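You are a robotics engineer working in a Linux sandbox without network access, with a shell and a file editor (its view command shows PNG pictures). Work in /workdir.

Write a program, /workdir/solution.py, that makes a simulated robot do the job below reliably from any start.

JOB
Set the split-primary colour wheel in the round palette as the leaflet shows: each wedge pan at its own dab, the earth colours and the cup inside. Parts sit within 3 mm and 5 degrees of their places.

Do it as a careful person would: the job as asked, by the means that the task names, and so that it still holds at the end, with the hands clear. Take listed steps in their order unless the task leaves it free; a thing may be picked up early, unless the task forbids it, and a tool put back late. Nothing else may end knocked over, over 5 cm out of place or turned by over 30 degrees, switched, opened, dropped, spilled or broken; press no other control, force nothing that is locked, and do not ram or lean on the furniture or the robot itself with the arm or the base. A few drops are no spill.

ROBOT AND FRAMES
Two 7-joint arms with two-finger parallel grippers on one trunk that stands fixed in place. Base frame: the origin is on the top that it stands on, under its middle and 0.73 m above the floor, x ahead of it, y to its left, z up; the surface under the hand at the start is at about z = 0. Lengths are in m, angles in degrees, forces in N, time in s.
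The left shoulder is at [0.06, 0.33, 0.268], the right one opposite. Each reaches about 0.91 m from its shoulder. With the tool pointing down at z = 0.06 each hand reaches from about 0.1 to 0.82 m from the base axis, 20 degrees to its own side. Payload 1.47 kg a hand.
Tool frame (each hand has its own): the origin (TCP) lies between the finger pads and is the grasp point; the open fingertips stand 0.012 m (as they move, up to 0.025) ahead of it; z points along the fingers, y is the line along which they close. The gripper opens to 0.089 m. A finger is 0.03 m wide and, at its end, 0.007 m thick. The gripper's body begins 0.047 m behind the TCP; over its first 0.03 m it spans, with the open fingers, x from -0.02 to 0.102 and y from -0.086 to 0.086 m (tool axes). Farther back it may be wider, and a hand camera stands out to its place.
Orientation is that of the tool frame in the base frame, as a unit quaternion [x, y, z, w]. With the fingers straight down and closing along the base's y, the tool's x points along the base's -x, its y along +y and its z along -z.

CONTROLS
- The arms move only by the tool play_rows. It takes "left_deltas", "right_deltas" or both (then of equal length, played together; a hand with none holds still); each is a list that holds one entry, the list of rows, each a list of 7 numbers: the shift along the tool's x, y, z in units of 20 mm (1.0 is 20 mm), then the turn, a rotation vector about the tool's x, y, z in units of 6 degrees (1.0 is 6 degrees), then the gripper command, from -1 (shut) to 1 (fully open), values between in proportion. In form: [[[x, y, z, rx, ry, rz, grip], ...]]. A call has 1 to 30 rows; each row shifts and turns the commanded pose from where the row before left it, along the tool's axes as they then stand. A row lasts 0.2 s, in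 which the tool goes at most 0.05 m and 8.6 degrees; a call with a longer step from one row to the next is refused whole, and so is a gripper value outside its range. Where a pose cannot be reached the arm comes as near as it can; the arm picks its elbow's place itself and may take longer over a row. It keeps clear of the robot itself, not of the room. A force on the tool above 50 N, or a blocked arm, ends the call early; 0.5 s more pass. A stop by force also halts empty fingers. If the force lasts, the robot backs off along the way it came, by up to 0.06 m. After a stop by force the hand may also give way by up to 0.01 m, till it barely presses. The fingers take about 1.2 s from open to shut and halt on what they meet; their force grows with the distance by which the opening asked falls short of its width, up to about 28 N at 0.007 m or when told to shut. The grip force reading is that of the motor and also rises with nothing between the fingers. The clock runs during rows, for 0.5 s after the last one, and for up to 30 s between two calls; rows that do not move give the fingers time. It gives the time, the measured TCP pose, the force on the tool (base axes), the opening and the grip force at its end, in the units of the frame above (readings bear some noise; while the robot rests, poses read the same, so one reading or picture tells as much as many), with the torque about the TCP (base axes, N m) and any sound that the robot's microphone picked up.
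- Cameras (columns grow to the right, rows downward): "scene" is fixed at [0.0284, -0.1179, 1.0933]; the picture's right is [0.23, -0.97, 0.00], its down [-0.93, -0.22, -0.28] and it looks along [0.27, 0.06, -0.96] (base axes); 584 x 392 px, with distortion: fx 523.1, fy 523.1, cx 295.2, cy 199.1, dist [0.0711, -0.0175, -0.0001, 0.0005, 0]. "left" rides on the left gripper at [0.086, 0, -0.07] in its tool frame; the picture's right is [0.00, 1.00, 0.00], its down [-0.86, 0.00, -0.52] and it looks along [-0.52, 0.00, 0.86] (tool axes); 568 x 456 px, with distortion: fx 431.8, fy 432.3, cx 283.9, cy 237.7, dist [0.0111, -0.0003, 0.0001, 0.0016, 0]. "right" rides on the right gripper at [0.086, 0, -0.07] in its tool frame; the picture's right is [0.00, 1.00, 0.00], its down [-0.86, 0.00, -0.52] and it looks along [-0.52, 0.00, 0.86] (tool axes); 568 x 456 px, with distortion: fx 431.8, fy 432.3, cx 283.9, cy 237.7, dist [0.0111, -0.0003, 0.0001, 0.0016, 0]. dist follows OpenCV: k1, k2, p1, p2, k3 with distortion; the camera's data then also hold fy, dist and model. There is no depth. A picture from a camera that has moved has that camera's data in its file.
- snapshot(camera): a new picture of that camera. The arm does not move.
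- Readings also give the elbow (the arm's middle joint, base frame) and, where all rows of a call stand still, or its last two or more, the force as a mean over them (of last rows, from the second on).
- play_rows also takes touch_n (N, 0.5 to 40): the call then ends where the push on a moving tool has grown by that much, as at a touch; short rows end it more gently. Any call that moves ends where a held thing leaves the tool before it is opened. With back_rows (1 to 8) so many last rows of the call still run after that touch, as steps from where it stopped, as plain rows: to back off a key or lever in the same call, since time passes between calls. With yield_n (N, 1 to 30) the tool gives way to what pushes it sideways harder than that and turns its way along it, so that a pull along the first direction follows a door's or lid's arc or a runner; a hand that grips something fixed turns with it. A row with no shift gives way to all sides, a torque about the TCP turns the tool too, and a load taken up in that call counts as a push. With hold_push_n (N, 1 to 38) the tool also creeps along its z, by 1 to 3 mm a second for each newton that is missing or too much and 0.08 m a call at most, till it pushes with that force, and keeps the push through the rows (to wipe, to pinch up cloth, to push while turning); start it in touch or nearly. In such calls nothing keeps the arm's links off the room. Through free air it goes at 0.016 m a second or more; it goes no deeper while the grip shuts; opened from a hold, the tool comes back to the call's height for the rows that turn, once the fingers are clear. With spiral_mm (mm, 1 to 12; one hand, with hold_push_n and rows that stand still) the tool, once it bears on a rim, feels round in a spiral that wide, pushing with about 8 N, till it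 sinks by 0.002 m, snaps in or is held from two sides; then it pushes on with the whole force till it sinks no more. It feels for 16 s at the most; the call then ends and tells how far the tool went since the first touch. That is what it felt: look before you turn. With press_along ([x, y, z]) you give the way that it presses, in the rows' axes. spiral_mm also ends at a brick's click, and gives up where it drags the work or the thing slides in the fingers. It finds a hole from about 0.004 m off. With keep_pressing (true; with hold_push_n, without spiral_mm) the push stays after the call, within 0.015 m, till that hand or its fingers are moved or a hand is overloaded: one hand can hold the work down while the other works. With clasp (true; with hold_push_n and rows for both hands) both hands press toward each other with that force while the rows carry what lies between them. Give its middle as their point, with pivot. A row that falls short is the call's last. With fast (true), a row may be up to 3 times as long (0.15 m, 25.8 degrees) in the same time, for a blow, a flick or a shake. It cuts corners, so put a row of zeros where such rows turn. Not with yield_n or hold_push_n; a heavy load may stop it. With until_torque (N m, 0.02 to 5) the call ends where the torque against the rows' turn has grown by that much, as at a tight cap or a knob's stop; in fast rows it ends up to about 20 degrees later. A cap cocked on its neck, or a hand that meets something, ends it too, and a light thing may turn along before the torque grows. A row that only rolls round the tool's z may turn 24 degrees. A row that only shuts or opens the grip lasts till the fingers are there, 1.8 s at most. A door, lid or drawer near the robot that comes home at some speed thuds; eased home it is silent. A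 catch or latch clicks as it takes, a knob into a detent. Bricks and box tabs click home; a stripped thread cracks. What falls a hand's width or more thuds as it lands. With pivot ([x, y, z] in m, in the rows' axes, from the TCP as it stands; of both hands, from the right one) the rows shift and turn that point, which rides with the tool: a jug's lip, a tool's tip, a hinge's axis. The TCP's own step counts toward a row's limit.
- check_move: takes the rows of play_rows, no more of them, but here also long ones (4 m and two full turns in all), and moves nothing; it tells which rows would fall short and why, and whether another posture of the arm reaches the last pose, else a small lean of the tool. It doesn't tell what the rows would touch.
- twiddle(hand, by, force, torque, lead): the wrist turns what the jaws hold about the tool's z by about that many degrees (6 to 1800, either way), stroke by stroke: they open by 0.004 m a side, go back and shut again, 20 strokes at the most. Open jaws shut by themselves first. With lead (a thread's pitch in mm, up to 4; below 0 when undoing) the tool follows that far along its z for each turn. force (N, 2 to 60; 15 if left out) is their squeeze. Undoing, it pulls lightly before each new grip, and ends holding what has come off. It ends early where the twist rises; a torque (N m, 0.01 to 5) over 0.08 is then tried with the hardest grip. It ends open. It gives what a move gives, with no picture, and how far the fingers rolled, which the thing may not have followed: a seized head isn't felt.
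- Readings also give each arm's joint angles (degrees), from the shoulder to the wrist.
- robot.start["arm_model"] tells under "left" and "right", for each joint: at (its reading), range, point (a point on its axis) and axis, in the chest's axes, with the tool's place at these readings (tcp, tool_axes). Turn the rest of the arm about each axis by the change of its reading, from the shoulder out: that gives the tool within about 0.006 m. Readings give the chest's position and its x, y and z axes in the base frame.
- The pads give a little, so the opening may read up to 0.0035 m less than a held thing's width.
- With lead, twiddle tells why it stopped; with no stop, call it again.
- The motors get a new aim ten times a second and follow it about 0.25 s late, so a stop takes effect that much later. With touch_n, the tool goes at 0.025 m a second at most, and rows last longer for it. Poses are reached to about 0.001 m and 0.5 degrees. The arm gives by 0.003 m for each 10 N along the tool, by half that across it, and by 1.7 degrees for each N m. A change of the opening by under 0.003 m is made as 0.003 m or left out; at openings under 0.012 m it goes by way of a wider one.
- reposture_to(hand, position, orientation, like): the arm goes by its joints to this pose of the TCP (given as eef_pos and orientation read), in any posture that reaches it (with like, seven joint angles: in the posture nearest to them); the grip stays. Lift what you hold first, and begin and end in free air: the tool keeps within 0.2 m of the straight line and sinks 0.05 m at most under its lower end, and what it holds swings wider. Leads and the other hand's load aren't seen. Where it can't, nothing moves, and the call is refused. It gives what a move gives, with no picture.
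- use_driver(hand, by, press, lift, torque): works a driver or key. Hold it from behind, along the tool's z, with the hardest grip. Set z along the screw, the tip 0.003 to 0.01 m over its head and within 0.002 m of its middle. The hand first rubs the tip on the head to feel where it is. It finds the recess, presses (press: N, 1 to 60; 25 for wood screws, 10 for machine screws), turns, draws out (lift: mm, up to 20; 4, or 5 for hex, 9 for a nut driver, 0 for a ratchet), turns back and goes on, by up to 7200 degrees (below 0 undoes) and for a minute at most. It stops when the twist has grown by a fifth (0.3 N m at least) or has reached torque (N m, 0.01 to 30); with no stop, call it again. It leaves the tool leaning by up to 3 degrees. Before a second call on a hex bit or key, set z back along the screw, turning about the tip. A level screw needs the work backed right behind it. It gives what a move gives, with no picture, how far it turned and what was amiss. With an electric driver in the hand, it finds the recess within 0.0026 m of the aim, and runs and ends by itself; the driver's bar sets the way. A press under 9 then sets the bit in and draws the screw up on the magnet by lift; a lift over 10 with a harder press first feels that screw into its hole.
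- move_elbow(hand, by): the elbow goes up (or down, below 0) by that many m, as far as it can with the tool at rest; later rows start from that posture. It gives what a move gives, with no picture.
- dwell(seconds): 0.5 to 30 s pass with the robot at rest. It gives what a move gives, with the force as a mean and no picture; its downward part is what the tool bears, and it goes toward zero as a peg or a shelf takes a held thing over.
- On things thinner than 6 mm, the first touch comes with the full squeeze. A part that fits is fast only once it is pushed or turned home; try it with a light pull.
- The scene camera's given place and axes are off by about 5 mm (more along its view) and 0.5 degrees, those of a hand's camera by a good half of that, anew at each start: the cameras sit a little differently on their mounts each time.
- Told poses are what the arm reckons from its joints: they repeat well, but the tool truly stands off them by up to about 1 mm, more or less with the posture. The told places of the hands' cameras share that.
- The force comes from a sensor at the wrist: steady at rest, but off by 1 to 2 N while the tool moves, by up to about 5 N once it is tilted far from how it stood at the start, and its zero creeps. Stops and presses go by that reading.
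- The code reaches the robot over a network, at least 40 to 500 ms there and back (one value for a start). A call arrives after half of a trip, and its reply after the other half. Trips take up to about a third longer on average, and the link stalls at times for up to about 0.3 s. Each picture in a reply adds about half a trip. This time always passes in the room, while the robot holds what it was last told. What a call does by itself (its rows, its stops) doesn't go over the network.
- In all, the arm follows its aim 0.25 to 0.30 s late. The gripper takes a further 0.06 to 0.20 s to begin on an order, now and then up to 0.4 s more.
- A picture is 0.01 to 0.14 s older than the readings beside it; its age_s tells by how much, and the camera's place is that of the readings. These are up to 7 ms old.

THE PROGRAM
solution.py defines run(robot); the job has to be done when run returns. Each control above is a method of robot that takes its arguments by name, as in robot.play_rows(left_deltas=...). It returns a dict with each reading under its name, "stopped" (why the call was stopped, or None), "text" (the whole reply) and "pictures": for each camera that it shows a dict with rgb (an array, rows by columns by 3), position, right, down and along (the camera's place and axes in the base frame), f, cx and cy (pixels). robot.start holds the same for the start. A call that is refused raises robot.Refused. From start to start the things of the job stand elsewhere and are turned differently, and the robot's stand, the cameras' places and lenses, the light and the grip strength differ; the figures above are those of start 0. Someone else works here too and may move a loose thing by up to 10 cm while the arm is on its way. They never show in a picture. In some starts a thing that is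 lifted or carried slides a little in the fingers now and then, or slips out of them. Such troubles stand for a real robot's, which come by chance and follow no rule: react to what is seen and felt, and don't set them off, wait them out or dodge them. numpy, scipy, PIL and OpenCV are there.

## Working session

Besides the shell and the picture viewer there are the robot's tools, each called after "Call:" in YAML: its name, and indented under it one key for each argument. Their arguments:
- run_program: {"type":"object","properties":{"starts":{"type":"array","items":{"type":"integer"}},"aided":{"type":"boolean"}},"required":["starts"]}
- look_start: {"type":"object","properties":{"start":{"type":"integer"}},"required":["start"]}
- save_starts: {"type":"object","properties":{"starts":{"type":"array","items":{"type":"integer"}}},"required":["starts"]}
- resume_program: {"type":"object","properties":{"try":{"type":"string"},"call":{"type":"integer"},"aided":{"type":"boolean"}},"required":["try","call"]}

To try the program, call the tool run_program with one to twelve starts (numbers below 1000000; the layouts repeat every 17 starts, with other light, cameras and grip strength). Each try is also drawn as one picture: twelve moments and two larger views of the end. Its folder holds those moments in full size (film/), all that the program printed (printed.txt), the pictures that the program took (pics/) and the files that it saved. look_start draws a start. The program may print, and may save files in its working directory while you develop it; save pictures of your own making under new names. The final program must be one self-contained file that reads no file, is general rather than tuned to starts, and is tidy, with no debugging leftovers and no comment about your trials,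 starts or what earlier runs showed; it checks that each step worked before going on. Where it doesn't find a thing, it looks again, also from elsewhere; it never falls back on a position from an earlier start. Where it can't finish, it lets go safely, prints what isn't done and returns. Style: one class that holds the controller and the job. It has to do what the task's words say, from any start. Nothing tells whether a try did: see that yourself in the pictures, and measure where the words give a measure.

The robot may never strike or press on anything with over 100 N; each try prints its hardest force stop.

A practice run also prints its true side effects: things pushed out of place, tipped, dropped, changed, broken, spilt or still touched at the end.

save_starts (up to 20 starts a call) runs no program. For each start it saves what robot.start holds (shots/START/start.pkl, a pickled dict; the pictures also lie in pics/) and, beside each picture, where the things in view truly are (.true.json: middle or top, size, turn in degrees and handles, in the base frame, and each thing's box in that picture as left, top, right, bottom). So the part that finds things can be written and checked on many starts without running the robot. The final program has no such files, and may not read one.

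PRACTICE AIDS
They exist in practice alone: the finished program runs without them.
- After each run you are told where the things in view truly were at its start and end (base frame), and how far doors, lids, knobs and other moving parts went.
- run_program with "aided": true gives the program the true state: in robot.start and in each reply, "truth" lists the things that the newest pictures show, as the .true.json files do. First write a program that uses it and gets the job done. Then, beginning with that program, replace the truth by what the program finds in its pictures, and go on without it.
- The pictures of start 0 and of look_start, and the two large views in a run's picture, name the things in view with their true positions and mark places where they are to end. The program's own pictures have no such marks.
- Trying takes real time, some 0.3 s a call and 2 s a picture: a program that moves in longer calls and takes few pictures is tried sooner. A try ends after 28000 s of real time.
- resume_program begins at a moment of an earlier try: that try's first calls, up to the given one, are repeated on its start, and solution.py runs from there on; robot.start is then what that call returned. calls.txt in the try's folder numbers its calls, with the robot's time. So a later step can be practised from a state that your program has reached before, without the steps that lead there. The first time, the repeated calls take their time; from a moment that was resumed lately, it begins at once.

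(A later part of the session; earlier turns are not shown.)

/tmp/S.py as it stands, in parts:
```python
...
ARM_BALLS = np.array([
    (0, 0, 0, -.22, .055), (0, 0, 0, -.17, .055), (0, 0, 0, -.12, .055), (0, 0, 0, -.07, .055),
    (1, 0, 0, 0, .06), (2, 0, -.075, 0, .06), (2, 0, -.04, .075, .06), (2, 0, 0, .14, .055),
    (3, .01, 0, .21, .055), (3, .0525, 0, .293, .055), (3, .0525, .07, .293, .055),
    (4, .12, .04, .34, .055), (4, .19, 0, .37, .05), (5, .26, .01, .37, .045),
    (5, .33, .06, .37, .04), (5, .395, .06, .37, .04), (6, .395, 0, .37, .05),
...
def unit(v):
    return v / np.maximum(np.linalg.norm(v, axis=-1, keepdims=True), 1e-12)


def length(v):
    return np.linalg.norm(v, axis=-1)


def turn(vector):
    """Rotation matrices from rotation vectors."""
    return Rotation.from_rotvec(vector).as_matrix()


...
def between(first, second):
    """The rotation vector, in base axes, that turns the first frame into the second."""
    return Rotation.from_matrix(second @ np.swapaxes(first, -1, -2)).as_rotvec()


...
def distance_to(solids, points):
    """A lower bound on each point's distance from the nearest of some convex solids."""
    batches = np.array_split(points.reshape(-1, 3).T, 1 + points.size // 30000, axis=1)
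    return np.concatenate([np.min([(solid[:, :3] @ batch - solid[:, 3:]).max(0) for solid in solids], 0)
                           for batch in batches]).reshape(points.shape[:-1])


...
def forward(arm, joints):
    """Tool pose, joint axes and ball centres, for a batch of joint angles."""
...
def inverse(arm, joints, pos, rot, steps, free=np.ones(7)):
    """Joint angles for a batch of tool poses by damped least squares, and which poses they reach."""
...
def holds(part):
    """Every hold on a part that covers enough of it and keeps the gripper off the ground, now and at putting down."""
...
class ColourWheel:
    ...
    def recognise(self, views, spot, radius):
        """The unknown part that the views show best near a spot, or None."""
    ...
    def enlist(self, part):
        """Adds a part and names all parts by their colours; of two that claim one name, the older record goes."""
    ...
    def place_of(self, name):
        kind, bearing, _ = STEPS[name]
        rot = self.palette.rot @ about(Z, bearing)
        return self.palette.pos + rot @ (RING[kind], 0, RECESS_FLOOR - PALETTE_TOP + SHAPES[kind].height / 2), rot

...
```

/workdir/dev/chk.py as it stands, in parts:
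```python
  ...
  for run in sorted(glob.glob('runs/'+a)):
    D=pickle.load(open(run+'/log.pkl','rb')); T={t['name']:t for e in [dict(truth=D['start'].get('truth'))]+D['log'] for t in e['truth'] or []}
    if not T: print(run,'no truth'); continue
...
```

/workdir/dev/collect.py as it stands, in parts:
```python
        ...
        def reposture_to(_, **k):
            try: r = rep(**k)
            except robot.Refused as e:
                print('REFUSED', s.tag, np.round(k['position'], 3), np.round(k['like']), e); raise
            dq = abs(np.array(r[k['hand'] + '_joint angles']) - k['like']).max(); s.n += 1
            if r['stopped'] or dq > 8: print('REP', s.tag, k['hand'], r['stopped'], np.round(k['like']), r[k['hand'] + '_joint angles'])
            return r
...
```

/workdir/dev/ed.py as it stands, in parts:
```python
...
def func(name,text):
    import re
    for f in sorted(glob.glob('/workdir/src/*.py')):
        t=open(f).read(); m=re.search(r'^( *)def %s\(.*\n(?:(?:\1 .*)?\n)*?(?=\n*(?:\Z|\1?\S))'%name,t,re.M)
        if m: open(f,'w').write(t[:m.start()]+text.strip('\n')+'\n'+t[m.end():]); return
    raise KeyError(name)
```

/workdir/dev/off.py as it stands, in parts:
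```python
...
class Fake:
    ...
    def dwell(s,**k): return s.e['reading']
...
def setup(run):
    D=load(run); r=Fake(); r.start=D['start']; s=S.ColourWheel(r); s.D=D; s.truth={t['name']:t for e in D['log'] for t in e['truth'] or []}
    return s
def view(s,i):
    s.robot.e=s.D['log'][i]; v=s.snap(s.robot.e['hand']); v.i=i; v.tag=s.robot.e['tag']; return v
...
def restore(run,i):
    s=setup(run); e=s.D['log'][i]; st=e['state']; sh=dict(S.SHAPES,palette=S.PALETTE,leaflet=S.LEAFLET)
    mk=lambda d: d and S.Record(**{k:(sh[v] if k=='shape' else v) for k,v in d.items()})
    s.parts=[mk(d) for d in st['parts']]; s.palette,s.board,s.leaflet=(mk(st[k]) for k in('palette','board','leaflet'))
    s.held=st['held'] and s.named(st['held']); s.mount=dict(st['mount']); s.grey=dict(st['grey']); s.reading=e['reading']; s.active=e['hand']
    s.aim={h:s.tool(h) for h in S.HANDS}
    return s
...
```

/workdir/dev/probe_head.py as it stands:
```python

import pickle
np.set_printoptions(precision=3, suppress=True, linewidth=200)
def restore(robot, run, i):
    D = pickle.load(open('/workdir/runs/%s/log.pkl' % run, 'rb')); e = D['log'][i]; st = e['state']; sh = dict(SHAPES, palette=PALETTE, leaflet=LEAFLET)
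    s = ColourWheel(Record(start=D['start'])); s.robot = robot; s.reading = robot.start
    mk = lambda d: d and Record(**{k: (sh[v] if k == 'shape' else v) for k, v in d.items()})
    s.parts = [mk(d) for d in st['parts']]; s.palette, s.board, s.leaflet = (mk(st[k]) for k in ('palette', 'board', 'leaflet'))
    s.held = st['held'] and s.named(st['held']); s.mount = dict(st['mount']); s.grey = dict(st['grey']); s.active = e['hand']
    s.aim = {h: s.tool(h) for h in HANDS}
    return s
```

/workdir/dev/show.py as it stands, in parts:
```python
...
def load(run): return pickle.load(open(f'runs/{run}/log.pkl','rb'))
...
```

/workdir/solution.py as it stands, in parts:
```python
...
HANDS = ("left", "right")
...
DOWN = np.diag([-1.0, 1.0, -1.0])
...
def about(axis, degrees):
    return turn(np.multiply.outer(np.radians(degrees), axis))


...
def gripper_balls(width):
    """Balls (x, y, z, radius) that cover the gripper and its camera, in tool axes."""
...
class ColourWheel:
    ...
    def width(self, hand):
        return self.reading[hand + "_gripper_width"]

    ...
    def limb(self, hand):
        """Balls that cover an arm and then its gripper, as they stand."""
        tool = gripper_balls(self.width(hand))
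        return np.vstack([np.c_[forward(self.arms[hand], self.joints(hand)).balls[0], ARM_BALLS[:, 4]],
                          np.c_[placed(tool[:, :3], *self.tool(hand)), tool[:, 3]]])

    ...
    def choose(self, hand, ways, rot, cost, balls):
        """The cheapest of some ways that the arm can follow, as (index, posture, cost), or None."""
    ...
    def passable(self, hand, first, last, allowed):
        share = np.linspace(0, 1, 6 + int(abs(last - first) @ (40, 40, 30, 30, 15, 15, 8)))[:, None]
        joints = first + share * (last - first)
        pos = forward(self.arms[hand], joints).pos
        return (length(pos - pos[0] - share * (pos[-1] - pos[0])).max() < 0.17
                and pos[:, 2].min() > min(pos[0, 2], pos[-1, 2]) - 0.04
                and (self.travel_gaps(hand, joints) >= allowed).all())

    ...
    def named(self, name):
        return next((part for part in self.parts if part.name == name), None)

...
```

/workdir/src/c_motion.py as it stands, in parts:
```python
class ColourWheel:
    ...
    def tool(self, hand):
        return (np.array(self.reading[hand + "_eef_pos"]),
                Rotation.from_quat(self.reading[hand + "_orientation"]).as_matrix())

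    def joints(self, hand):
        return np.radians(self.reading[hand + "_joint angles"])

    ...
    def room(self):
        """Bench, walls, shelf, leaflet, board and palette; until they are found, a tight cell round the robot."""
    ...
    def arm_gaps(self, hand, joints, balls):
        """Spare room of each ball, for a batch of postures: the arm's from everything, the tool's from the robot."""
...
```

```bash
cd /workdir; python - <<'E'
from dev.off import *
np.set_printoptions(precision=3)
s=restore('022_start36',44); arm=s.arms['left']
ymax = lambda q: (S.forward(arm, np.radians(q)).balls[..., 1] + S.ARM_BALLS[:, 4]).max(-1)
for m in s.D['moves']:
    if 225<=m['n']<=232: print(m['n'],m['k'],m['q0'],m['like'] and np.round(m['like']),m['q1'],round(m['dt'],1),ymax(m['q1']))
    if m['n']==227:
        Q=np.linspace(m['q0'],m['like'],9); print(ymax(Q)); print(S.forward(arm,np.radians(np.vstack([Q[::2],m['q1']]))).pos)
print(np.degrees(s.joints('right')),s.tool('right')[0])
E
grep -n "#44" runs/022_start36/trace.txt | cut -c1-250
```

```text
225 play_rows [138.6, -26.4, -40.4, 177.2, -65.4, 55.0, -25.4] None [138.0, -51.0, -30.3, 175.6, -51.8, 78.9, -37.3] 2.4 [0.499]
226 reposture_to [138.0, -51.0, -30.3, 175.6, -51.8, 78.9, -37.3] [125. -38. -28. 170. -39.  81. -52.] [120.7, -36.9, -23.8, 169.9, -37.8, 79.7, -53.3] 2.5 [0.493]
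227 reposture_to [120.7, -36.9, -23.8, 169.9, -37.8, 79.7, -53.3] [   7.   27.    0.  115.   39.   88. -153.] [96.5, -43.1, -18.2, 168.3, -27.7, 77.7, -69.1] 2.2 [0.554]
[0.493 0.477 0.46  0.435 0.41  0.393 0.39  0.403 0.434]
[[0.138 0.185 0.108]
 [0.158 0.192 0.128]
 [0.185 0.163 0.129]
 [0.261 0.127 0.116]
 [0.393 0.136 0.101]
 [0.154 0.192 0.125]]
228 reposture_to [96.5, -43.1, -18.2, 168.3, -27.7, 77.7, -69.1] [121. -37. -24. 170. -38.  80. -53.] [117.2, -36.6, -20.2, 170.3, -36.3, 78.4, -55.1] 1.7 [0.497]
229 reposture_to [117.2, -36.6, -20.2, 170.3, -36.3, 78.4, -55.1] [  38.  -12.   -8.  154.   40.   60. -112.] [38.0, -11.6, -8.1, 154.4, 39.6, 59.6, -112.2] 4.6 [0.456]
230 reposture_to [38.0, -11.6, -8.1, 154.4, 39.6, 59.6, -112.2] [  -7.    7.    0.  147.   96.   53. -149.] [-6.2, 6.6, -0.7, 146.8, 95.7, 53.1, -148.7] 2.4 [0.465]
231 play_rows [-6.2, 6.6, -0.7, 146.8, 95.7, 53.1, -148.7] None [-6.7, 20.2, -0.8, 143.1, 102.3, 55.0, -160.7] 3.9 [0.473]
232 play_rows [-6.7, 20.2, -0.8, 143.1, 102.3, 55.0, -160.7] None [-6.7, 20.9, -0.8, 142.8, 102.6, 55.2, -161.3] 1.9 [0.473]
[-95.5 -29.5  -2.4 132.4  -1.2  77.1  -7.3] [ 0.011 -0.655  0.3  ]
70: 451 #44   track indigo True q0.59 free 0.57 moved [-0.3 -0.2  0. ]
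71: 462 #44   spot (array([392.7, 136.1,  41.2]), 60.0, array([   7.,   27.,    0.,  115.,   39.,   88., -153.]))
72: 465 #44 NEAR reposture_to 227 left gap -0.031 [96.5, -43.1, -18.2, 168.3, -27.7, 77.7, -69.1]
73: 465 #44 LEANT ['the left forearm leant on something, up to 56 N']
74: 465 #44 STOP reposture_to 227 stopped (left hand): the arm was blocked (forearm on something outside); the commanded pose is now the measured one [0.1531, 0.1919, 0.1248]
75: 467 #44 LEANT ['the left forearm leant on something, up to 5 N']
76: 469 #44 NO TRAVEL left [   7.   27.    0.  115.   39.   88. -153.]
77: 469 #44   spot (array([490.9, 229.9,  29.2]), 60.0, array([  -7.,    7.,    0.,  147.,   96.,   53., -149.]))
78: 485 #44 forget indigo set_down
```

```bash
cd /workdir; cat > dev/dur.py <<'E'
from dev.off import *
from scipy.optimize import least_squares
rows=[]
for r in sorted(sum([glob.glob('runs/'+a) for a in sys.argv[1:]],[])):
    if not os.path.exists(r+'/log.pkl'): continue
    s=setup(r[5:])
    for m in s.D['moves']:
        if m['k']!='reposture_to' or m['stopped']: continue
        Q=np.radians(np.linspace(m['q0'],m['q1'],21)); f=S.forward(s.arms[m['hand']],Q); tl=np.degrees(np.arccos(-f.rot[:,2,2].clip(-1,1)))
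        g=f.rot[:,2,:]; ang=lambda a,b: np.degrees(np.arccos((a@b).clip(-1,1)))
        rows.append(dict(m,run=r[5:],d=abs(np.subtract(m['q1'],m['q0'])),v=S.length(np.diff(f.pos,axis=0)).sum(),w=np.degrees(S.length(S.between(f.rot[:-1],f.rot[1:])).sum()),tilt=tl.max()-max(tl[0],tl[-1]),t=m['dt']-m.get('cpu',0),sink=min(f.pos[0,2],f.pos[-1,2])-f.pos[:,2].min(),
                 off=S.length(f.pos-np.linspace(f.pos[0],f.pos[-1],21)).max()))
D=np.array([r['d'] for r in rows]); V=np.array([r['v'] for r in rows]); Wr=np.array([r['w'] for r in rows]); T=np.array([r['t'] for r in rows]); H=np.array([r['held'] for r in rows])
model=lambda x: x[0]+np.max([D.max(1)/x[1],V/x[2],Wr/x[3]],0)
x=least_squares(lambda x: model(x)-T,[1.2,50,.25,45],loss='cauchy',f_scale=.3,x_scale=[1,50,.2,50]).x; print(x,len(T)); res=T-model(x)
for run in {r['run'] for r in rows}:
    k=np.array([r['run']==run for r in rows]); res[k]-=np.median(res[k])
for h in (0,1): print(h,np.percentile(res[H==h],[1,10,50,90,97,99]))
for h in (0,1):
  for k in [k for k in np.argsort(-res) if H[k]==h and res[k]<7][:14 if h else 8]: r=rows[k]; print(r['run'],r['n'],h,r['d'].round().astype(int),'res %.1f tilt %.0f off %.2f sink %.3f'%(res[k],r['tilt'],r['off'],r['sink']))
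E
python dev/dur.py '019*' '020*' '021*' '022*'; cat runs/02[0-2]*/trace.txt | grep REFUSED | cut -d' ' -f3- | cut -c1-400| sed 's/#[0-9]*//' | sort | uniq -c
```

```text
[ 1.124 49.116  0.302 99.307] 2583
0 [-0.616 -0.393  0.005  0.719  3.26   7.951]
1 [-0.673 -0.401 -0.035  0.649  0.863  1.064]
022_start1007 278 0 [ 1  8  7  8 10  9 86] res 7.0 tilt 0 off 0.00 sink 0.000
022_start1007 296 0 [  0  22   1   8   4   3 122] res 6.9 tilt 0 off 0.01 sink 0.000
022_start1007 224 0 [ 4 13  0  6  0 19 76] res 6.9 tilt 0 off 0.01 sink 0.000
022_start1007 422 0 [22  9 22  9 12 12  8] res 6.9 tilt 0 off 0.00 sink 0.000
022_start1007 458 0 [ 4 10  0  9  1 19 96] res 6.9 tilt 0 off 0.01 sink 0.000
022_start1007 188 0 [ 2  8  8  9 11  8 67] res 6.9 tilt 0 off 0.00 sink 0.000
022_start1007 386 0 [ 11  17   2   1  10   6 146] res 6.9 tilt 0 off 0.00 sink 0.000
022_start1007 314 0 [ 9 15  4  4  1 18 55] res 6.8 tilt 0 off 0.01 sink 0.000
021_start17 110 1 [19  8 20 20 15  6 60] res 4.3 tilt 0 off 0.00 sink 0.000
021_start19 249 1 [40 35 12 44 24 20 15] res 1.5 tilt 0 off 0.02 sink 0.000
022_start36 229 1 [79 25 12 16 76 19 57] res 1.3 tilt 0 off 0.08 sink 0.010
022_start36 763 1 [ 6  4  4  2 12 11  6] res 1.3 tilt 0 off 0.00 sink 0.000
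021_start64 87 1 [ 2 21  0  4  1  1 12] res 1.3 tilt 0 off 0.01 sink 0.000
019_start7 239 1 [ 39  50   1  53  47  35 130] res 1.3 tilt 0 off 0.02 sink 0.000
020_start2 250 1 [40 35 13 44 24 20 15] res 1.0 tilt 0 off 0.02 sink 0.000
020_start16 162 1 [16 33  4 30  0  4 20] res 1.0 tilt 0 off 0.02 sink 0.000
022_start36 669 1 [35 16  0 14  9 22  7] res 1.0 tilt 0 off 0.04 sink 0.000
021_start19 549 1 [18  5  1  3  2  2  3] res 0.9 tilt 0 off 0.00 sink 0.000
021_start32 392 1 [19 33  3 29  1  4  2] res 0.9 tilt 0 off 0.02 sink 0.000
021_start91 435 1 [ 4 33  1 26  4  3 23] res 0.9 tilt 0 off 0.01 sink 0.000
022_start1018 92 1 [19 23  1 33  0 10 24] res 0.9 tilt 0 off 0.02 sink 0.000
021_start32 92 1 [15 24  5 33  2 10 20] res 0.9 tilt 0 off 0.02 sink 0.000
     70  REFUSED reposture_to it found no way there; nothing moved
      4 REFUSED reposture_to it found no way there; nothing moved
```

```bash
cd /workdir; python - <<'E'
import pickle
D=pickle.load(open('runs/022_start1018/log.pkl','rb'))
print([(m['n'],m['hand']) for a,m in zip(D['moves'],D['moves'][1:]) if m['held'] and not a['held']][:4],[(i,e['call']) for i,e in enumerate(D['log'])][18:26])
E
cat > /tmp/p.py <<'E'
def run(robot):
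    import time
    s = restore(robot, '022_start1018', 21); hand = s.active; print(hand, s.width(hand))
    s.opening[hand] = .022; s.held = s.named('red sienna'); s.held.in_hand = (.025*Z, DOWN); s.parked = {h: s.limb(h) for h in HANDS}
    r = np.random.default_rng(1); out = []; arm = s.arms[hand]
    while len(out) < 150:
        pos = r.uniform((.2,-.5,.11),(.48,.15,.16)); rot = about(Z, r.uniform(0,360)) @ DOWN
        b = s.choose(hand, pos[None,None], rot[None], np.zeros(1), gripper_balls(.03))
        if not b or not s.passable(hand, s.joints(hand), b[1], -.003): continue
        q0, t0 = s.joints(hand), robot.dwell(seconds=.5)['t']
        try:
            s.reading = robot.reposture_to(hand=hand, position=pos.tolist(), orientation=Rotation.from_matrix(rot).as_quat().tolist(), like=np.degrees(b[1]).tolist())
            out.append((q0, b[1], s.joints(hand), s.reading['t']-t0, s.width(hand)))
        except robot.Refused: out.append((q0, b[1], None, 0, s.width(hand)))
    pickle.dump(out, open('/workdir/v/hops.pkl','wb'))
E
cat src/*.py dev/probe_head.py /tmp/p.py > solution.py
```

```text
[(71, 'left'), (91, 'left'), (111, 'left'), (131, 'left')] [(18, 66), (19, 74), (20, 82), (21, 86), (22, 94), (23, 102), (24, 106), (25, 114)]
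```

```bash
cd /workdir; sed -i 's/r.uniform((.2,-.5,.11),(.48,.15,.16))/r.uniform((.2,-.2,.11),(.48,.45,.16))/' /tmp/p.py; cat src/*.py dev/probe_head.py /tmp/p.py > solution.py
```

```text
(no output)
```

Call:
resume_program:
  try: "022_start1018"
  call: 91

```text
start 1018: the program ran to its end; ended at 799 s after 300 calls; force stops 0; side effects: none; picture: runs/023_start1018/film.png
truly, at the start (base frame, m): scarlet wedge pan middle [0.374, 0.433, 0.022], turned 31.0 degrees; mixed orange wedge pan middle [0.263, -0.125, 0.022], turned -151.0 degrees; gamboge wedge pan middle [0.432, 0.255, 0.022], turned 169.0 degrees; lemon yellow wedge pan middle [0.368, -0.209, 0.022], turned 92.0 degrees; mixed green wedge pan middle [0.221, 0.23, 0.022], turned -43.0 degrees; phthalo blue wedge pan middle [0.404, -0.322, 0.022], turned 150.0 degrees; ultramarine wedge pan middle [0.374, 0.331, 0.022], turned 88.0 degrees; mixed violet wedge pan middle [0.432, -0.145, 0.022], turned 0.0 degrees; permanent rose wedge pan middle [0.201, -0.253, 0.022], turned 8.0 degrees; yellow ochre round pan middle [0.357, 0.224, 0.022], turned -31.0 degrees; red sienna round pan middle [0.266, -0.199, 0.022], turned -173.0 degrees; raw umber round pan middle [0.462, 0.327, 0.022], turned 7.0 degrees; sap green round pan middle [0.315, -0.342, 0.022], turned -87.0 degrees; indigo round pan middle [0.184, 0.37, 0.01], turned 63.0 degrees; cool grey round pan middle [0.36, -0.116, 0.022], turned 176.0 degrees; steel dipper cup middle [0.471, -0.205, 0.032], turned -57.0 degrees
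truly, at the end (base frame, m): scarlet wedge pan middle [0.374, 0.433, 0.022], turned 31.0 degrees; mixed orange wedge pan middle [0.263, -0.125, 0.022], turned -151.0 degrees; gamboge wedge pan middle [0.432, 0.255, 0.022], turned 169.0 degrees; lemon yellow wedge pan middle [0.368, -0.209, 0.022], turned 92.0 degrees; mixed green wedge pan middle [0.221, 0.23, 0.022], turned -43.0 degrees; phthalo blue wedge pan middle [0.404, -0.322, 0.022], turned 150.0 degrees; ultramarine wedge pan middle [0.374, 0.331, 0.022], turned 88.0 degrees; mixed violet wedge pan middle [0.432, -0.145, 0.022], turned 0.0 degrees; permanent rose wedge pan middle [0.201, -0.253, 0.022], turned 8.0 degrees; yellow ochre round pan middle [0.357, 0.224, 0.022], turned -31.0 degrees; red sienna round pan middle [0.491, 0.113, 0.015], turned 87.0 degrees; raw umber round pan middle [0.297, 0.03, 0.03], turned -24.0 degrees; sap green round pan middle [0.315, -0.342, 0.022], turned -87.0 degrees; cool grey round pan middle [0.36, -0.116, 0.022], turned 176.0 degrees; steel dipper cup middle [0.471, -0.205, 0.032], turned -57.0 degrees; round palette middle [0.34, 0.055, 0.02], turned -90.0 degrees
left 0.0301
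```

```bash
cd /workdir; python - <<'E'
from dev.off import *
s=setup('022_start1018'); O=pickle.load(open('v/hops.pkl','rb')); R=[]
for q0,like,q1,t,w in O:
    f=S.forward(s.arms['left'],np.linspace(q0,like,21)); tl=np.degrees(np.arccos(-f.rot[:,2,2].clip(-1,1))); d=np.degrees(like-q0)
    v=S.length(np.diff(f.pos,axis=0)).sum(); w_=np.degrees(S.length(S.between(f.rot[:-1],f.rot[1:])).sum())
    R.append((q1 is None,t-max(abs(d).max()/49,v/.3) if t else 0,tl.max(),1e3*S.length(f.pos-np.linspace(f.pos[0],f.pos[-1],21)).max(),1e3*(min(f.pos[0,2],f.pos[-1,2])-f.pos[:,2].min()),1e3*f.pos[:,2].min(),w_,*d))
R=np.array(R); np.set_printoptions(precision=1); print(R[:,0].sum(),O[-1][4]); print('ref res tilt off sink zmin turn dq'); print(R[R[:,0]>0][:12]); A=R[R[:,0]==0]; print(np.percentile(A[:,1],[0,10,50,90,100])); print(A[np.argsort(-A[:,1])[:8]]); print(abs(A).max(0))
E
```

```text
0.0 0.0223
ref res tilt off sink zmin turn dq
[]
[0.2 0.5 0.7 1.4 1.5]
[[  0.    1.5   0.3  45.8   0.  115.6  94.4  -1.9 -64.3  -1.   61.2   0.5   3.3 -97.5]
 [  0.    1.5   0.4  24.1   0.  128.9   9.4  19.1  40.4  -2.  -43.7  -1.2   3.1  27.5]
 [  0.    1.5   0.1  85.9   0.  129.1  51.7  70.7  48.6   0.8 -34.5   0.6 -14.1 122.6]
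 [  0.    1.5   0.2  14.9   0.  120.8  29.  -24.1  -8.3  -0.8  16.    0.6  -7.6 -54.2]
 [  0.    1.5   0.2  23.6   0.  122.2  10.5  14.3  40.3   0.4 -44.5   0.5   4.2  24.9]
 [  0.    1.5   0.2   1.1   0.  127.6  17.   -4.5   4.1  -2.1  -1.3   0.6  -3.   10.1]
 [  0.    1.5   0.2  35.3   0.  116.5  26.6  48.2  20.4  -0.2 -21.5  -0.1   1.3  74.7]
 [  0.    1.5   0.1  54.8   0.  129.3  36.7  22.   62.7  -0.3 -70.   -0.2   7.3  58.6]]
[  0.    1.5  11.7 155.4   5.1 158.6 381.  113.   81.   68.5  79.   28.8  24.9 321.4]
```

```bash
cd /workdir; python -c "
import pickle; O=pickle.load(open('v/hops.pkl','rb')); print([o[4] for o in O][:40:2])"; for f in runs/02[0-2]*/trace.txt runs/019*/trace.txt; do awk -v f=$f '/REFUSED/{n++; if(n==1)p=last; next} {if(n)print substr(f,6,13), n, substr(p,1,125); n=0; last=$0}' $f; done | sed 's/array//g; s/  */ /g' | cut -c1-130 | head -50
```

```text
[0.0301, 0.0301, 0.0301, 0.0301, 0.0301, 0.0301, 0.0301, 0.0301, 0.0301, 0.0295, 0.0295, 0.0295, 0.0295, 0.0295, 0.0295, 0.0292, 0.0292, 0.0292, 0.0292, 0.0292]
020_start14/t 4 267 #30 track indigo True q0.78 free 0.80 moved [ 1.1 -2.6 0. ]
020_start16/t 2 174 #21 track red sienna True q0.87 free 0.88 moved [ 0. -0.9 0. ]
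020_start16/t 2 308 #33 track indigo True q0.83 free 0.83 moved [ 0.2 -0.3 -0. ]
020_start16/t 3 667 #66 track mixed orange True q0.87 free 0.87 moved [ 0.5 -0.3 -0. ]
020_start8/tr 2 214 #25 track red sienna True q0.85 free 0.85 moved [ 0.3 -0.3 -0. ]
020_start9/tr 3 195 #25 track red sienna True q0.84 free 0.84 moved [0.2 0.2 0. ]
020_start9/tr 4 291 #34 track indigo True q0.83 free 0.82 moved [ 0.3 0.4 -0. ]
020_start9/tr 2 496 #55 track phthalo blue True q0.85 free 0.85 moved [ 0.8 0.3 -0. ]
020_start9/tr 2 591 #64 track mixed green True q0.89 free 0.89 moved [ 0.5 -0.1 0. ]
021_start17/t 1 188 #26 spot (([ 294.9, -598.1, 35.4]), 47.69999999999999, ([-49., 42., 0., 80., 1., 105., -89.]))
021_start17/t 3 321 #39 track indigo True q0.75 free 0.75 moved [-0.3 0.7 0. ]
021_start17/t 2 690 #82 track mixed orange True q0.86 free 0.85 moved [1.4 0.9 0. ]
021_start32/t 4 366 #43 track permanent rose True q0.86 free 0.86 moved [-0.8 -1.2 -0. ]
021_start35/t 2 539 #57 track permanent rose True q0.87 free 0.87 moved [ 0.1 0.4 -0. ]
021_start35/t 2 824 #81 track mixed orange True q0.86 free 0.87 moved [ 0.3 -0.1 -0. ]
021_start44/t 4 350 #38 track indigo True q0.82 free 0.82 moved [ 0.4 0.1 -0. ]
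021_start64/t 2 214 #26 track red sienna True q0.87 free 0.88 moved [-0.2 0.1 0. ]
021_start64/t 3 862 #84 track mixed orange True q0.85 free 0.85 moved [-0.4 0.2 -0. ]
021_start79/t 3 332 #40 track indigo True q0.83 free 0.84 moved [-0.3 0.1 -0. ]
021_start79/t 2 474 #53 track permanent rose True q0.83 free 0.83 moved [ 2.5 -0.5 -0. ]
022_start1012 3 177 #21 track red sienna True q0.85 free 0.84 moved [ 0.4 0. -0. ]
022_start1012 2 287 #30 track indigo True q0.81 free 0.81 moved [ 0.2 0.1 -0. ]
022_start1012 3 577 #55 track phthalo blue True q0.86 free 0.86 moved [ 0.4 0.4 -0. ]
022_start1012 3 739 #68 track mixed green True q0.89 free 0.89 moved [ 0.1 0.3 -0. ]
022_start1018 4 361 #44 track permanent rose True q0.85 free 0.85 moved [ 0.5 -0.2 -0. ]
022_start1018 3 635 #74 track mixed green True q0.85 free 0.85 moved [ 0.4 -0.4 0. ]
022_start36/t 4 1560 #131 spot (([ 291.9, -419.3, 43.8]), 15.0, ([ -27., -22., 0., 160., 10., 56., -154.]))
019_start11/t 3 360 #40 track indigo True q0.86 free 0.86 moved [ 0.1 -0.6 0. ]
019_start11/t 2 518 #53 track permanent rose True q0.83 free 0.83 moved [-1.4 -0.2 -0. ]
019_start7/tr 4 340 #44 track indigo True q0.76 free 0.77 moved [-0.1 0.1 -0. ]
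```

```bash
cd /workdir; python - <<'E'
from dev.off import *
np.set_printoptions(precision=0)
for run,i in (('020_start9',25),('020_start9',34),('020_start9',55),('020_start9',64),('021_start32',43)):
    s=setup(run); a,b=s.D['log'][i]['call'],s.D['log'][i+1]['call']; M=[m for m in s.D['moves'] if a<m['n']<b and m['k']=='reposture_to']; print(run,i,[l[:5] for l in open('runs/%s/trace.txt'%run) if '#%d REF'%i in l])
    for m in M:
        t=lambda q: np.degrees(np.arccos(-S.forward(s.arms[m['hand']],np.radians(np.linspace(m['q0'],q,21))).rot[:,2,2].clip(-1,1))).max().round()
        print('  ',np.array(m['q0']),np.array(m['q1']),'tilt',t(m['q1']),'to end',t(M[-1]['q1']),'dt %.1f'%m['dt'],1e3*S.forward(s.arms[m['hand']],np.radians(m['q1'])).pos[0])
E
```

```text
020_start9 25 [' 205 ', ' 205 ', ' 206 ']
   [  56.  -27.  -37.  160.  157.  -45. -111.] [ 54. -24. -30. 159. 132. -33. -98.] tilt 21.0 to end 43.0 dt 1.6 [ 330. -325.  119.]
   [ 54. -24. -30. 159. 132. -33. -98.] [ 51. -20. -23. 156. 100. -14. -84.] tilt 40.0 to end 43.0 dt 1.7 [ 447. -250.  168.]
   [ 51. -20. -23. 156. 100. -14. -84.] [ 46. -17. -15. 154.  74.  -0. -70.] tilt 43.0 to end 43.0 dt 1.5 [ 467. -159.  191.]
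   [ 46. -17. -15. 154.  74.  -0. -70.] [ 42. -13.  -6. 151.  38.  20. -53.] tilt 43.0 to end 43.0 dt 1.5 [406. -67. 161.]
   [ 42. -13.  -6. 151.  38.  20. -53.] [ 36.  -8.   4. 148.   1.  40. -35.] tilt 29.0 to end 29.0 dt 1.6 [338. -94. 106.]
020_start9 34 [' 300 ', ' 300 ', ' 302 ', ' 303 ']
   [ 82. -37. -35. 166. 153. -50. -95.] [ 74. -30. -28. 162. 125. -29. -99.] tilt 28.0 to end 47.0 dt 1.9 [326. 212. 133.]
   [ 74. -30. -28. 162. 125. -29. -99.] [  70.  -25.  -24.  159.  103.  -15. -102.] tilt 40.0 to end 46.0 dt 1.4 [388. 144. 166.]
   [  70.  -25.  -24.  159.  103.  -15. -102.] [  63.  -20.  -17.  156.   91.   -3. -108.] tilt 43.0 to end 45.0 dt 1.2 [401.  88. 180.]
   [  63.  -20.  -17.  156.   91.   -3. -108.] [  56.  -14.  -11.  152.   68.   15. -112.] tilt 43.0 to end 44.0 dt 1.2 [374.  23. 167.]
   [  56.  -14.  -11.  152.   68.   15. -112.] [  53.   -8.   -9.  149.   43.   31. -115.] tilt 39.0 to end 39.0 dt 1.3 [319.  13. 122.]
   [  53.   -8.   -9.  149.   43.   31. -115.] [  54.    2.   -4.  135.    0.   42. -101.] tilt 26.0 to end 26.0 dt 1.7 [339.   3. 112.]
020_start9 55 [' 504 ', ' 507 ']
   [-24.  -6.   3. 146.   1.  40.   8.] [ -9.  -2.  14. 139.  56.   1.  28.] tilt 42.0 to end 44.0 dt 2.4 [ 593. -348.  206.]
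   [ -9.  -2.  14. 139.  56.   1.  28.] [ -2.   1.  20. 136.  83. -19.  38.] tilt 48.0 to end 46.0 dt 1.4 [ 584. -320.  224.]
   [ -2.   1.  20. 136.  83. -19.  38.] [  5.   3.  26. 133. 112. -39.  46.] tilt 48.0 to end 48.0 dt 1.4 [ 508. -290.  205.]
   [  5.   3.  26. 133. 112. -39.  46.] [ 32.  27.  36. 107. 160. -52.  28.] tilt 43.0 to end 43.0 dt 1.8 [266.  15. 107.]
020_start9 64 [' 601 ', ' 601 ']
   [136. -48. -68. 155. 128. -62.  22.] [116. -36. -42. 160.  97. -26.  59.] tilt 40.0 to end 57.0 dt 1.7 [269.  25. 168.]
   [116. -36. -42. 160.  97. -26.  59.] [102. -26. -31. 154.  75.  -9.  80.] tilt 50.0 to end 50.0 dt 1.5 [283. -60. 234.]
   [102. -26. -31. 154.  75.  -9.  80.] [ 79. -12. -12. 145.  39.  17. 116.] tilt 50.0 to end 50.0 dt 1.7 [ 241. -115.  208.]
   [ 79. -12. -12. 145.  39.  17. 116.] [ 67.   1.  -3. 137.   0.  42. 154.] tilt 35.0 to end 35.0 dt 1.7 [246. -45. 108.]
021_start32 43 [' 374 ', ' 374 ', ' 376 ', ' 377 ']
   [  78.  -26.  -35.  160.  158.  -44. -127.] [ 70. -18. -28. 154. 128. -30. -86.] tilt 26.0 to end 48.0 dt 2.0 [ 358. -226.  132.]
   [ 70. -18. -28. 154. 128. -30. -86.] [ 64. -12. -20. 151. 103. -19. -51.] tilt 38.0 to end 46.0 dt 1.5 [ 436. -167.  163.]
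   [ 64. -12. -20. 151. 103. -19. -51.] [ 61.  -6. -17. 145.  96. -11. -37.] tilt 41.0 to end 44.0 dt 1.6 [ 464. -109.  175.]
   [ 61.  -6. -17. 145.  96. -11. -37.] [ 59.   0. -15. 141.  66.   1.   2.] tilt 41.0 to end 43.0 dt 1.5 [469. -26. 166.]
   [ 59.   0. -15. 141.  66.   1.   2.] [ 50.   7.  -5. 138.  36.  12.  43.] tilt 38.0 to end 38.0 dt 1.6 [432.  22. 118.]
   [ 50.   7.  -5. 138.  36.  12.  43.] [ 48.  24.  -0. 106.   0.  50. 118.] tilt 26.0 to end 26.0 dt 2.3 [429.  88. 108.]
```

```bash
cd /workdir; python - <<'E'
from dev.off import *
np.set_printoptions(precision=0)
ang=lambda a,b: np.degrees(np.arccos((a*b).sum(-1).clip(-1,1)))
def meas(arm,q0,q1):
    f=S.forward(arm,np.radians(np.linspace(q0,q1,21))); g=f.rot[:,2,:]; sl=S.turn(np.linspace(0,1,21)[:,None]*S.between(f.rot[0],f.rot[-1]))@f.rot[0]; z=f.rot[:,:,2]
    gi=S.unit(np.linspace(g[0],g[-1],21)); zi=S.unit(np.linspace(z[0],z[-1],21))
    return [ang(g,g[0]).max()-ang(g[-1],g[0]),np.minimum(ang(g,g[0]),ang(g,g[-1])).max(),ang(g,sl[:,2,:]).max(),ang(g,gi).max(),ang(z,z[0]).max()-ang(z[-1],z[0]),np.minimum(ang(z,z[0]),ang(z,z[-1])).max(),ang(z,zi).max(),np.degrees(S.length(S.between(sl,f.rot))).max(),1e3*S.length(f.pos-np.linspace(f.pos[0],f.pos[-1],21)).max(),1e3*(min(f.pos[0,2],f.pos[-1,2])-f.pos[:,2].min()),ang(g,g[0]).max()]
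A,R=[],[]
for r in sorted(glob.glob('runs/019*')+glob.glob('runs/02[0-2]*')):
    if not os.path.exists(r+'/log.pkl'): continue
    s=setup(r[5:]); L=s.D['log']; T=open(r+'/trace.txt').read()
    A+=[meas(s.arms[m['hand']],m['q0'],m['q1']) for m in s.D['moves'] if m['held'] and m['k']=='reposture_to' and not m['stopped']]
    for i in range(len(L)-1):
        if '#%d REF'%i not in T: continue
        M=[m for m in s.D['moves'] if L[i]['call']<m['n']<L[i+1]['call'] and m['k']=='reposture_to' and m['held']]; prev=.5
        for m in M[:-1]:
            d=np.subtract(m['like'],m['q0']); D=np.subtract(M[-1]['like'],m['q0']); sh=d@D/(D@D)
            if S.length(d-sh*D)<.1 and sh<1.9*prev and sh<.9: R.append(meas(s.arms[m['hand']],m['q0'],m['q0']+2*d))
            prev=sh
A,R=np.array(A),np.array(R); print(len(A),len(R)); print(np.sort(A,0)[::-1][:5]); print(np.sort(R,0)[:5])
print(meas(s.arms['left'],[120.7, -36.9, -23.8, 169.9, -37.8, 79.7, -53.3],[7,27,0,115,39,88,-153]))
E
```

```text
586 25
[[ 11.  61.  27.  41.   7.  46.  30. 180. 146.  14. 109.]
 [  7.  58.  26.  40.   4.  43.  19. 180. 141.  10.  95.]
 [  4.  56.  23.  39.   3.  43.  16. 180. 132.   8.  94.]
 [  4.  55.  23.  37.   3.  41.  16. 180. 129.   7.  92.]
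 [  3.  53.  23.  37.   3.  38.  15. 180. 128.   7.  90.]]
[[ 0.  3.  0.  2.  0.  5.  1.  0.  7.  0.  4.]
 [ 0.  3.  1.  3.  0.  5.  2.  1.  9.  0.  6.]
 [ 0.  5.  1.  3.  0.  7.  3.  1. 11.  0.  8.]
 [ 0.  7.  1.  3.  0.  9.  5.  1. 21.  0. 10.]
 [ 0.  7.  2.  5.  0.  9.  5.  2. 22.  0. 10.]]
[np.float64(0.0), np.float64(49.65575312838412), np.float64(37.244044798805355), np.float64(26.611786382063716), np.float64(0.0), np.float64(61.16085274441434), np.float64(45.21002082149792), np.float64(37.24457437992368), np.float64(86.01264630179593), np.float64(0.0), np.float64(92.18731614448542)]
```

```bash
cd /workdir; cat > /tmp/t.py <<'E'
from dev.off import *
np.set_printoptions(precision=0)
ang=lambda a,b: np.degrees(np.arccos((a*b).sum(-1).clip(-1,1)))
A,R=[],[]
def meas(arm,q0,q1):
    f=S.forward(arm,np.radians(np.linspace(q0,q1,21))); g=f.rot[:,2,:]; sl=S.turn(np.linspace(0,1,21)[:,None]*S.between(f.rot[0],f.rot[-1]))@f.rot[0]
    return [ang(g,sl[:,2,:]).max(),ang(g,g[0]).max()-ang(g[-1],g[0]),*q0,*q1]
for r in sorted(glob.glob('runs/019*')+glob.glob('runs/02[0-2]*')):
    if not os.path.exists(r+'/log.pkl'): continue
    s=setup(r[5:]); L=s.D['log']; T=open(r+'/trace.txt').read()
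    for i in range(len(L)-1):
        if '#%d REF'%i not in T: continue
        M=[m for m in s.D['moves'] if L[i]['call']<m['n']<L[i+1]['call'] and m['k']=='reposture_to' and m['held']]; prev=.5
        for m in M[:-1]:
            d=np.subtract(m['like'],m['q0']); D=np.subtract(M[-1]['like'],m['q0']); sh=d@D/(D@D)
            if S.length(d-sh*D)<.1 and sh<1.9*prev and sh<.9: R.append(meas(s.arms[m['hand']],m['q0'],m['q0']+2*d))
            prev=sh
R=np.array(R); print(R[np.argsort(R[:,0])][:16])
E
python /tmp/t.py
```

```text
[[   0.    0.   76.  -16.  -16.  154.  100.  -13.   30.   69.  -12.  -12.  149.   75.    1.    4.]
 [   1.    0.   29.  -13.  -14.  155.  103.  -11.  -98.   34.  -11.   -7.  152.   52.   15. -127.]
 [   1.    0.   10.  -45.  -28.  168.   94.  -17. -113.    0.  -39.  -21.  166.   73.    1. -124.]
 [   1.    0.   29.  -12.  -15.  154.  106.  -11.   38.   34.  -11.   -8.  152.   53.   14.   16.]
 [   2.    0.   16.  -49.  -32.  170.  106.  -28. -107.    5.  -43.  -24.  167.   82.   -7. -119.]
 [   2.    0.   28.  -15.  -21.  157.  134.  -28.  -75.   34.  -12.  -11.  154.   67.    6. -116.]
 [   2.    0.   55.  -21.  -15.  160.  106.   -1.   63.   43.  -13.   -7.  152.   53.   20.   32.]
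 [   3.    0.   23.  -13.  -17.  156.  138.  -28.   57.   31.  -11.   -9.  153.   69.    6.   26.]
 [   3.    0.   93.  -10.  -26.  150.   94.  -10. -112.   76.   -3.  -13.  142.   47.   16. -132.]
 [   3.    0.   -5.  -14.   22.  155.  -98.  -12.  -32.   16.  -13.   11.  154.  -49.   14.  -13.]
 [   3.    0.   71.   -8.   -1.  148.  104.  -14.   54.   57.   -1.   -0.  140.   52.   14.   33.]
 [   3.    0.   56.  -13.  -27.  148.  110.    1.  -38.   52.    6.  -13.  127.   55.   26.  -50.]
 [   3.    0.   56.  -13.  -27.  148.  110.    1.  -39.   52.    6.  -14.  127.   55.   25.  -50.]
 [   3.    0.   51.  -23.   -9.  171.   82.  -12. -117.   45.  -16.   -5.  160.   41.   14.  -99.]
 [   4.    0.   58.  -16.  -19.  157.  104.  -13.  -93.   49.  -12.   -9.  153.   52.   13.  -86.]
 [   5.    0.   -3.  -22.   34.  154. -102.  -17.  139.   27.  -19.   17.  154.  -51.   12.  143.]]
```

```bash
cd /workdir; cat > /tmp/e.py <<'E'
from dev.ed import *
func("swing", '''
    def is_short(self, hand, joints):
        """Whether a hop is short enough: one that sways a load may get a detour, and near a wall none must."""
        first = self.joints(hand)
        at = forward(self.arms[hand], np.linspace(first, joints, 3))
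        halfway = turn(between(at.rot[0], at.rot[2]) / 2) @ at.rot[0]
        if self.held and length(halfway[2] - at.rot[1, 2]) > 0.17:
            return False
        elbow = at.balls[:, self.arms[hand].link == 3]
        return abs(joints - first)[:4].max() < 0.5 or distance_to(self.room(), elbow).min() > 0.14

    def swing(self, hand, joints, pos, rot):
        """Goes by the joints to a pose, in as many hops as it takes; tells whether it got there."""
        share = 1
        for _ in range(50):
            like = self.joints(hand) + share * (joints - self.joints(hand))
            at = forward(self.arms[hand], like)
            aim = (pos, rot) if share == 1 else (at.pos[0], at.rot[0])
            if self.is_short(hand, like) and self.hop(hand, like, *aim):
                if self.reading["stopped"] or share == 1:
                    return not self.reading["stopped"]
                share *= 2
            elif share < 0.01:
                break
            else:
                share /= 2
        return False

    def hop(self, hand, joints, pos, rot):
        try:
            self.reading = self.robot.reposture_to(hand=hand, position=pos.tolist(), like=np.degrees(joints).tolist(),
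                                                   orientation=Rotation.from_matrix(rot).as_quat().tolist())
        except self.robot.Refused:
            return False
        self.aim[hand] = self.tool(hand) if self.reading["stopped"] else (pos, rot)
        return True
''')
E
python /tmp/e.py; python - <<'E'
from dev.off import *
s=restore('022_start36',44); p=s.named('lemon yellow'); print(np.degrees(s.joints('right')))
pos0,rot0=s.place_of(p.name); hand='left'
for f in S.about(S.Z,[90,270])@S.DOWN:
    rot=rot0@f; balls=S.gripper_balls(.037)
    for dz in (.077,.025):
      pos=pos0+dz*S.Z
      q,ok=S.inverse(s.arms[hand],np.radians([[73,24,0,105,0,50,23]]),pos[None],rot[None],40,1.*(np.arange(7)!=2)); g=s.arm_gaps(hand,q,balls)[0]
      print(hand,ok,np.degrees(q).round(),g.min(),np.nonzero(g<0)[0],g[g<0])
print(s.limb('right')[5:11])
s=restore('022_start1007',35); print(len(s.parts)); V=[view(s,i) for i in (32,33,34)]; f=s.recognise(V,np.array([.343,-.043,.03]),.03); s.enlist(f); print(f.name,f.pos,f.rot[2]); H=S.holds(f); print(len(H),{(h.most,round(h.cost)) for h in H})
E
```

```text
[-95.5 -29.5  -2.4 132.4  -1.2  77.1  -7.3]
left [ True] [[  74.   25.    0.  105.    0.   50. -156.]] -0.0021555613997569292 [26] [-0.002]
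left [ True] [[  74.   30.    0.  107.    0.   44. -156.]] -6.0992388590537516e-05 [26] [-0.]
left [ True] [[ 74.  25.   0. 105.   0.  50.  24.]] -0.0021564218284458106 [26] [-0.002]
left [ True] [[ 74.  30.   0. 107.   0.  44.  24.]] -6.184079875824061e-05 [26] [-0.]
[[ 0.135 -0.337  0.268  0.06 ]
 [ 0.104 -0.297  0.333  0.06 ]
 [ 0.067 -0.261  0.39   0.055]
 [ 0.069 -0.236  0.456  0.055]
 [ 0.068 -0.231  0.549  0.055]
 [-0.002 -0.222  0.547  0.055]]
15
yellow ochre [ 0.343 -0.044  0.034] [ 0.281 -0.15  -0.948]
201 {(np.float64(0.029941634813489076), 23), (np.float64(0.029941634813489076), 22), (np.float64(0.029941634813489076), 21), (np.float64(0.029941634813489076), 24), (np.float64(0.029941634813489076), 20)}
```

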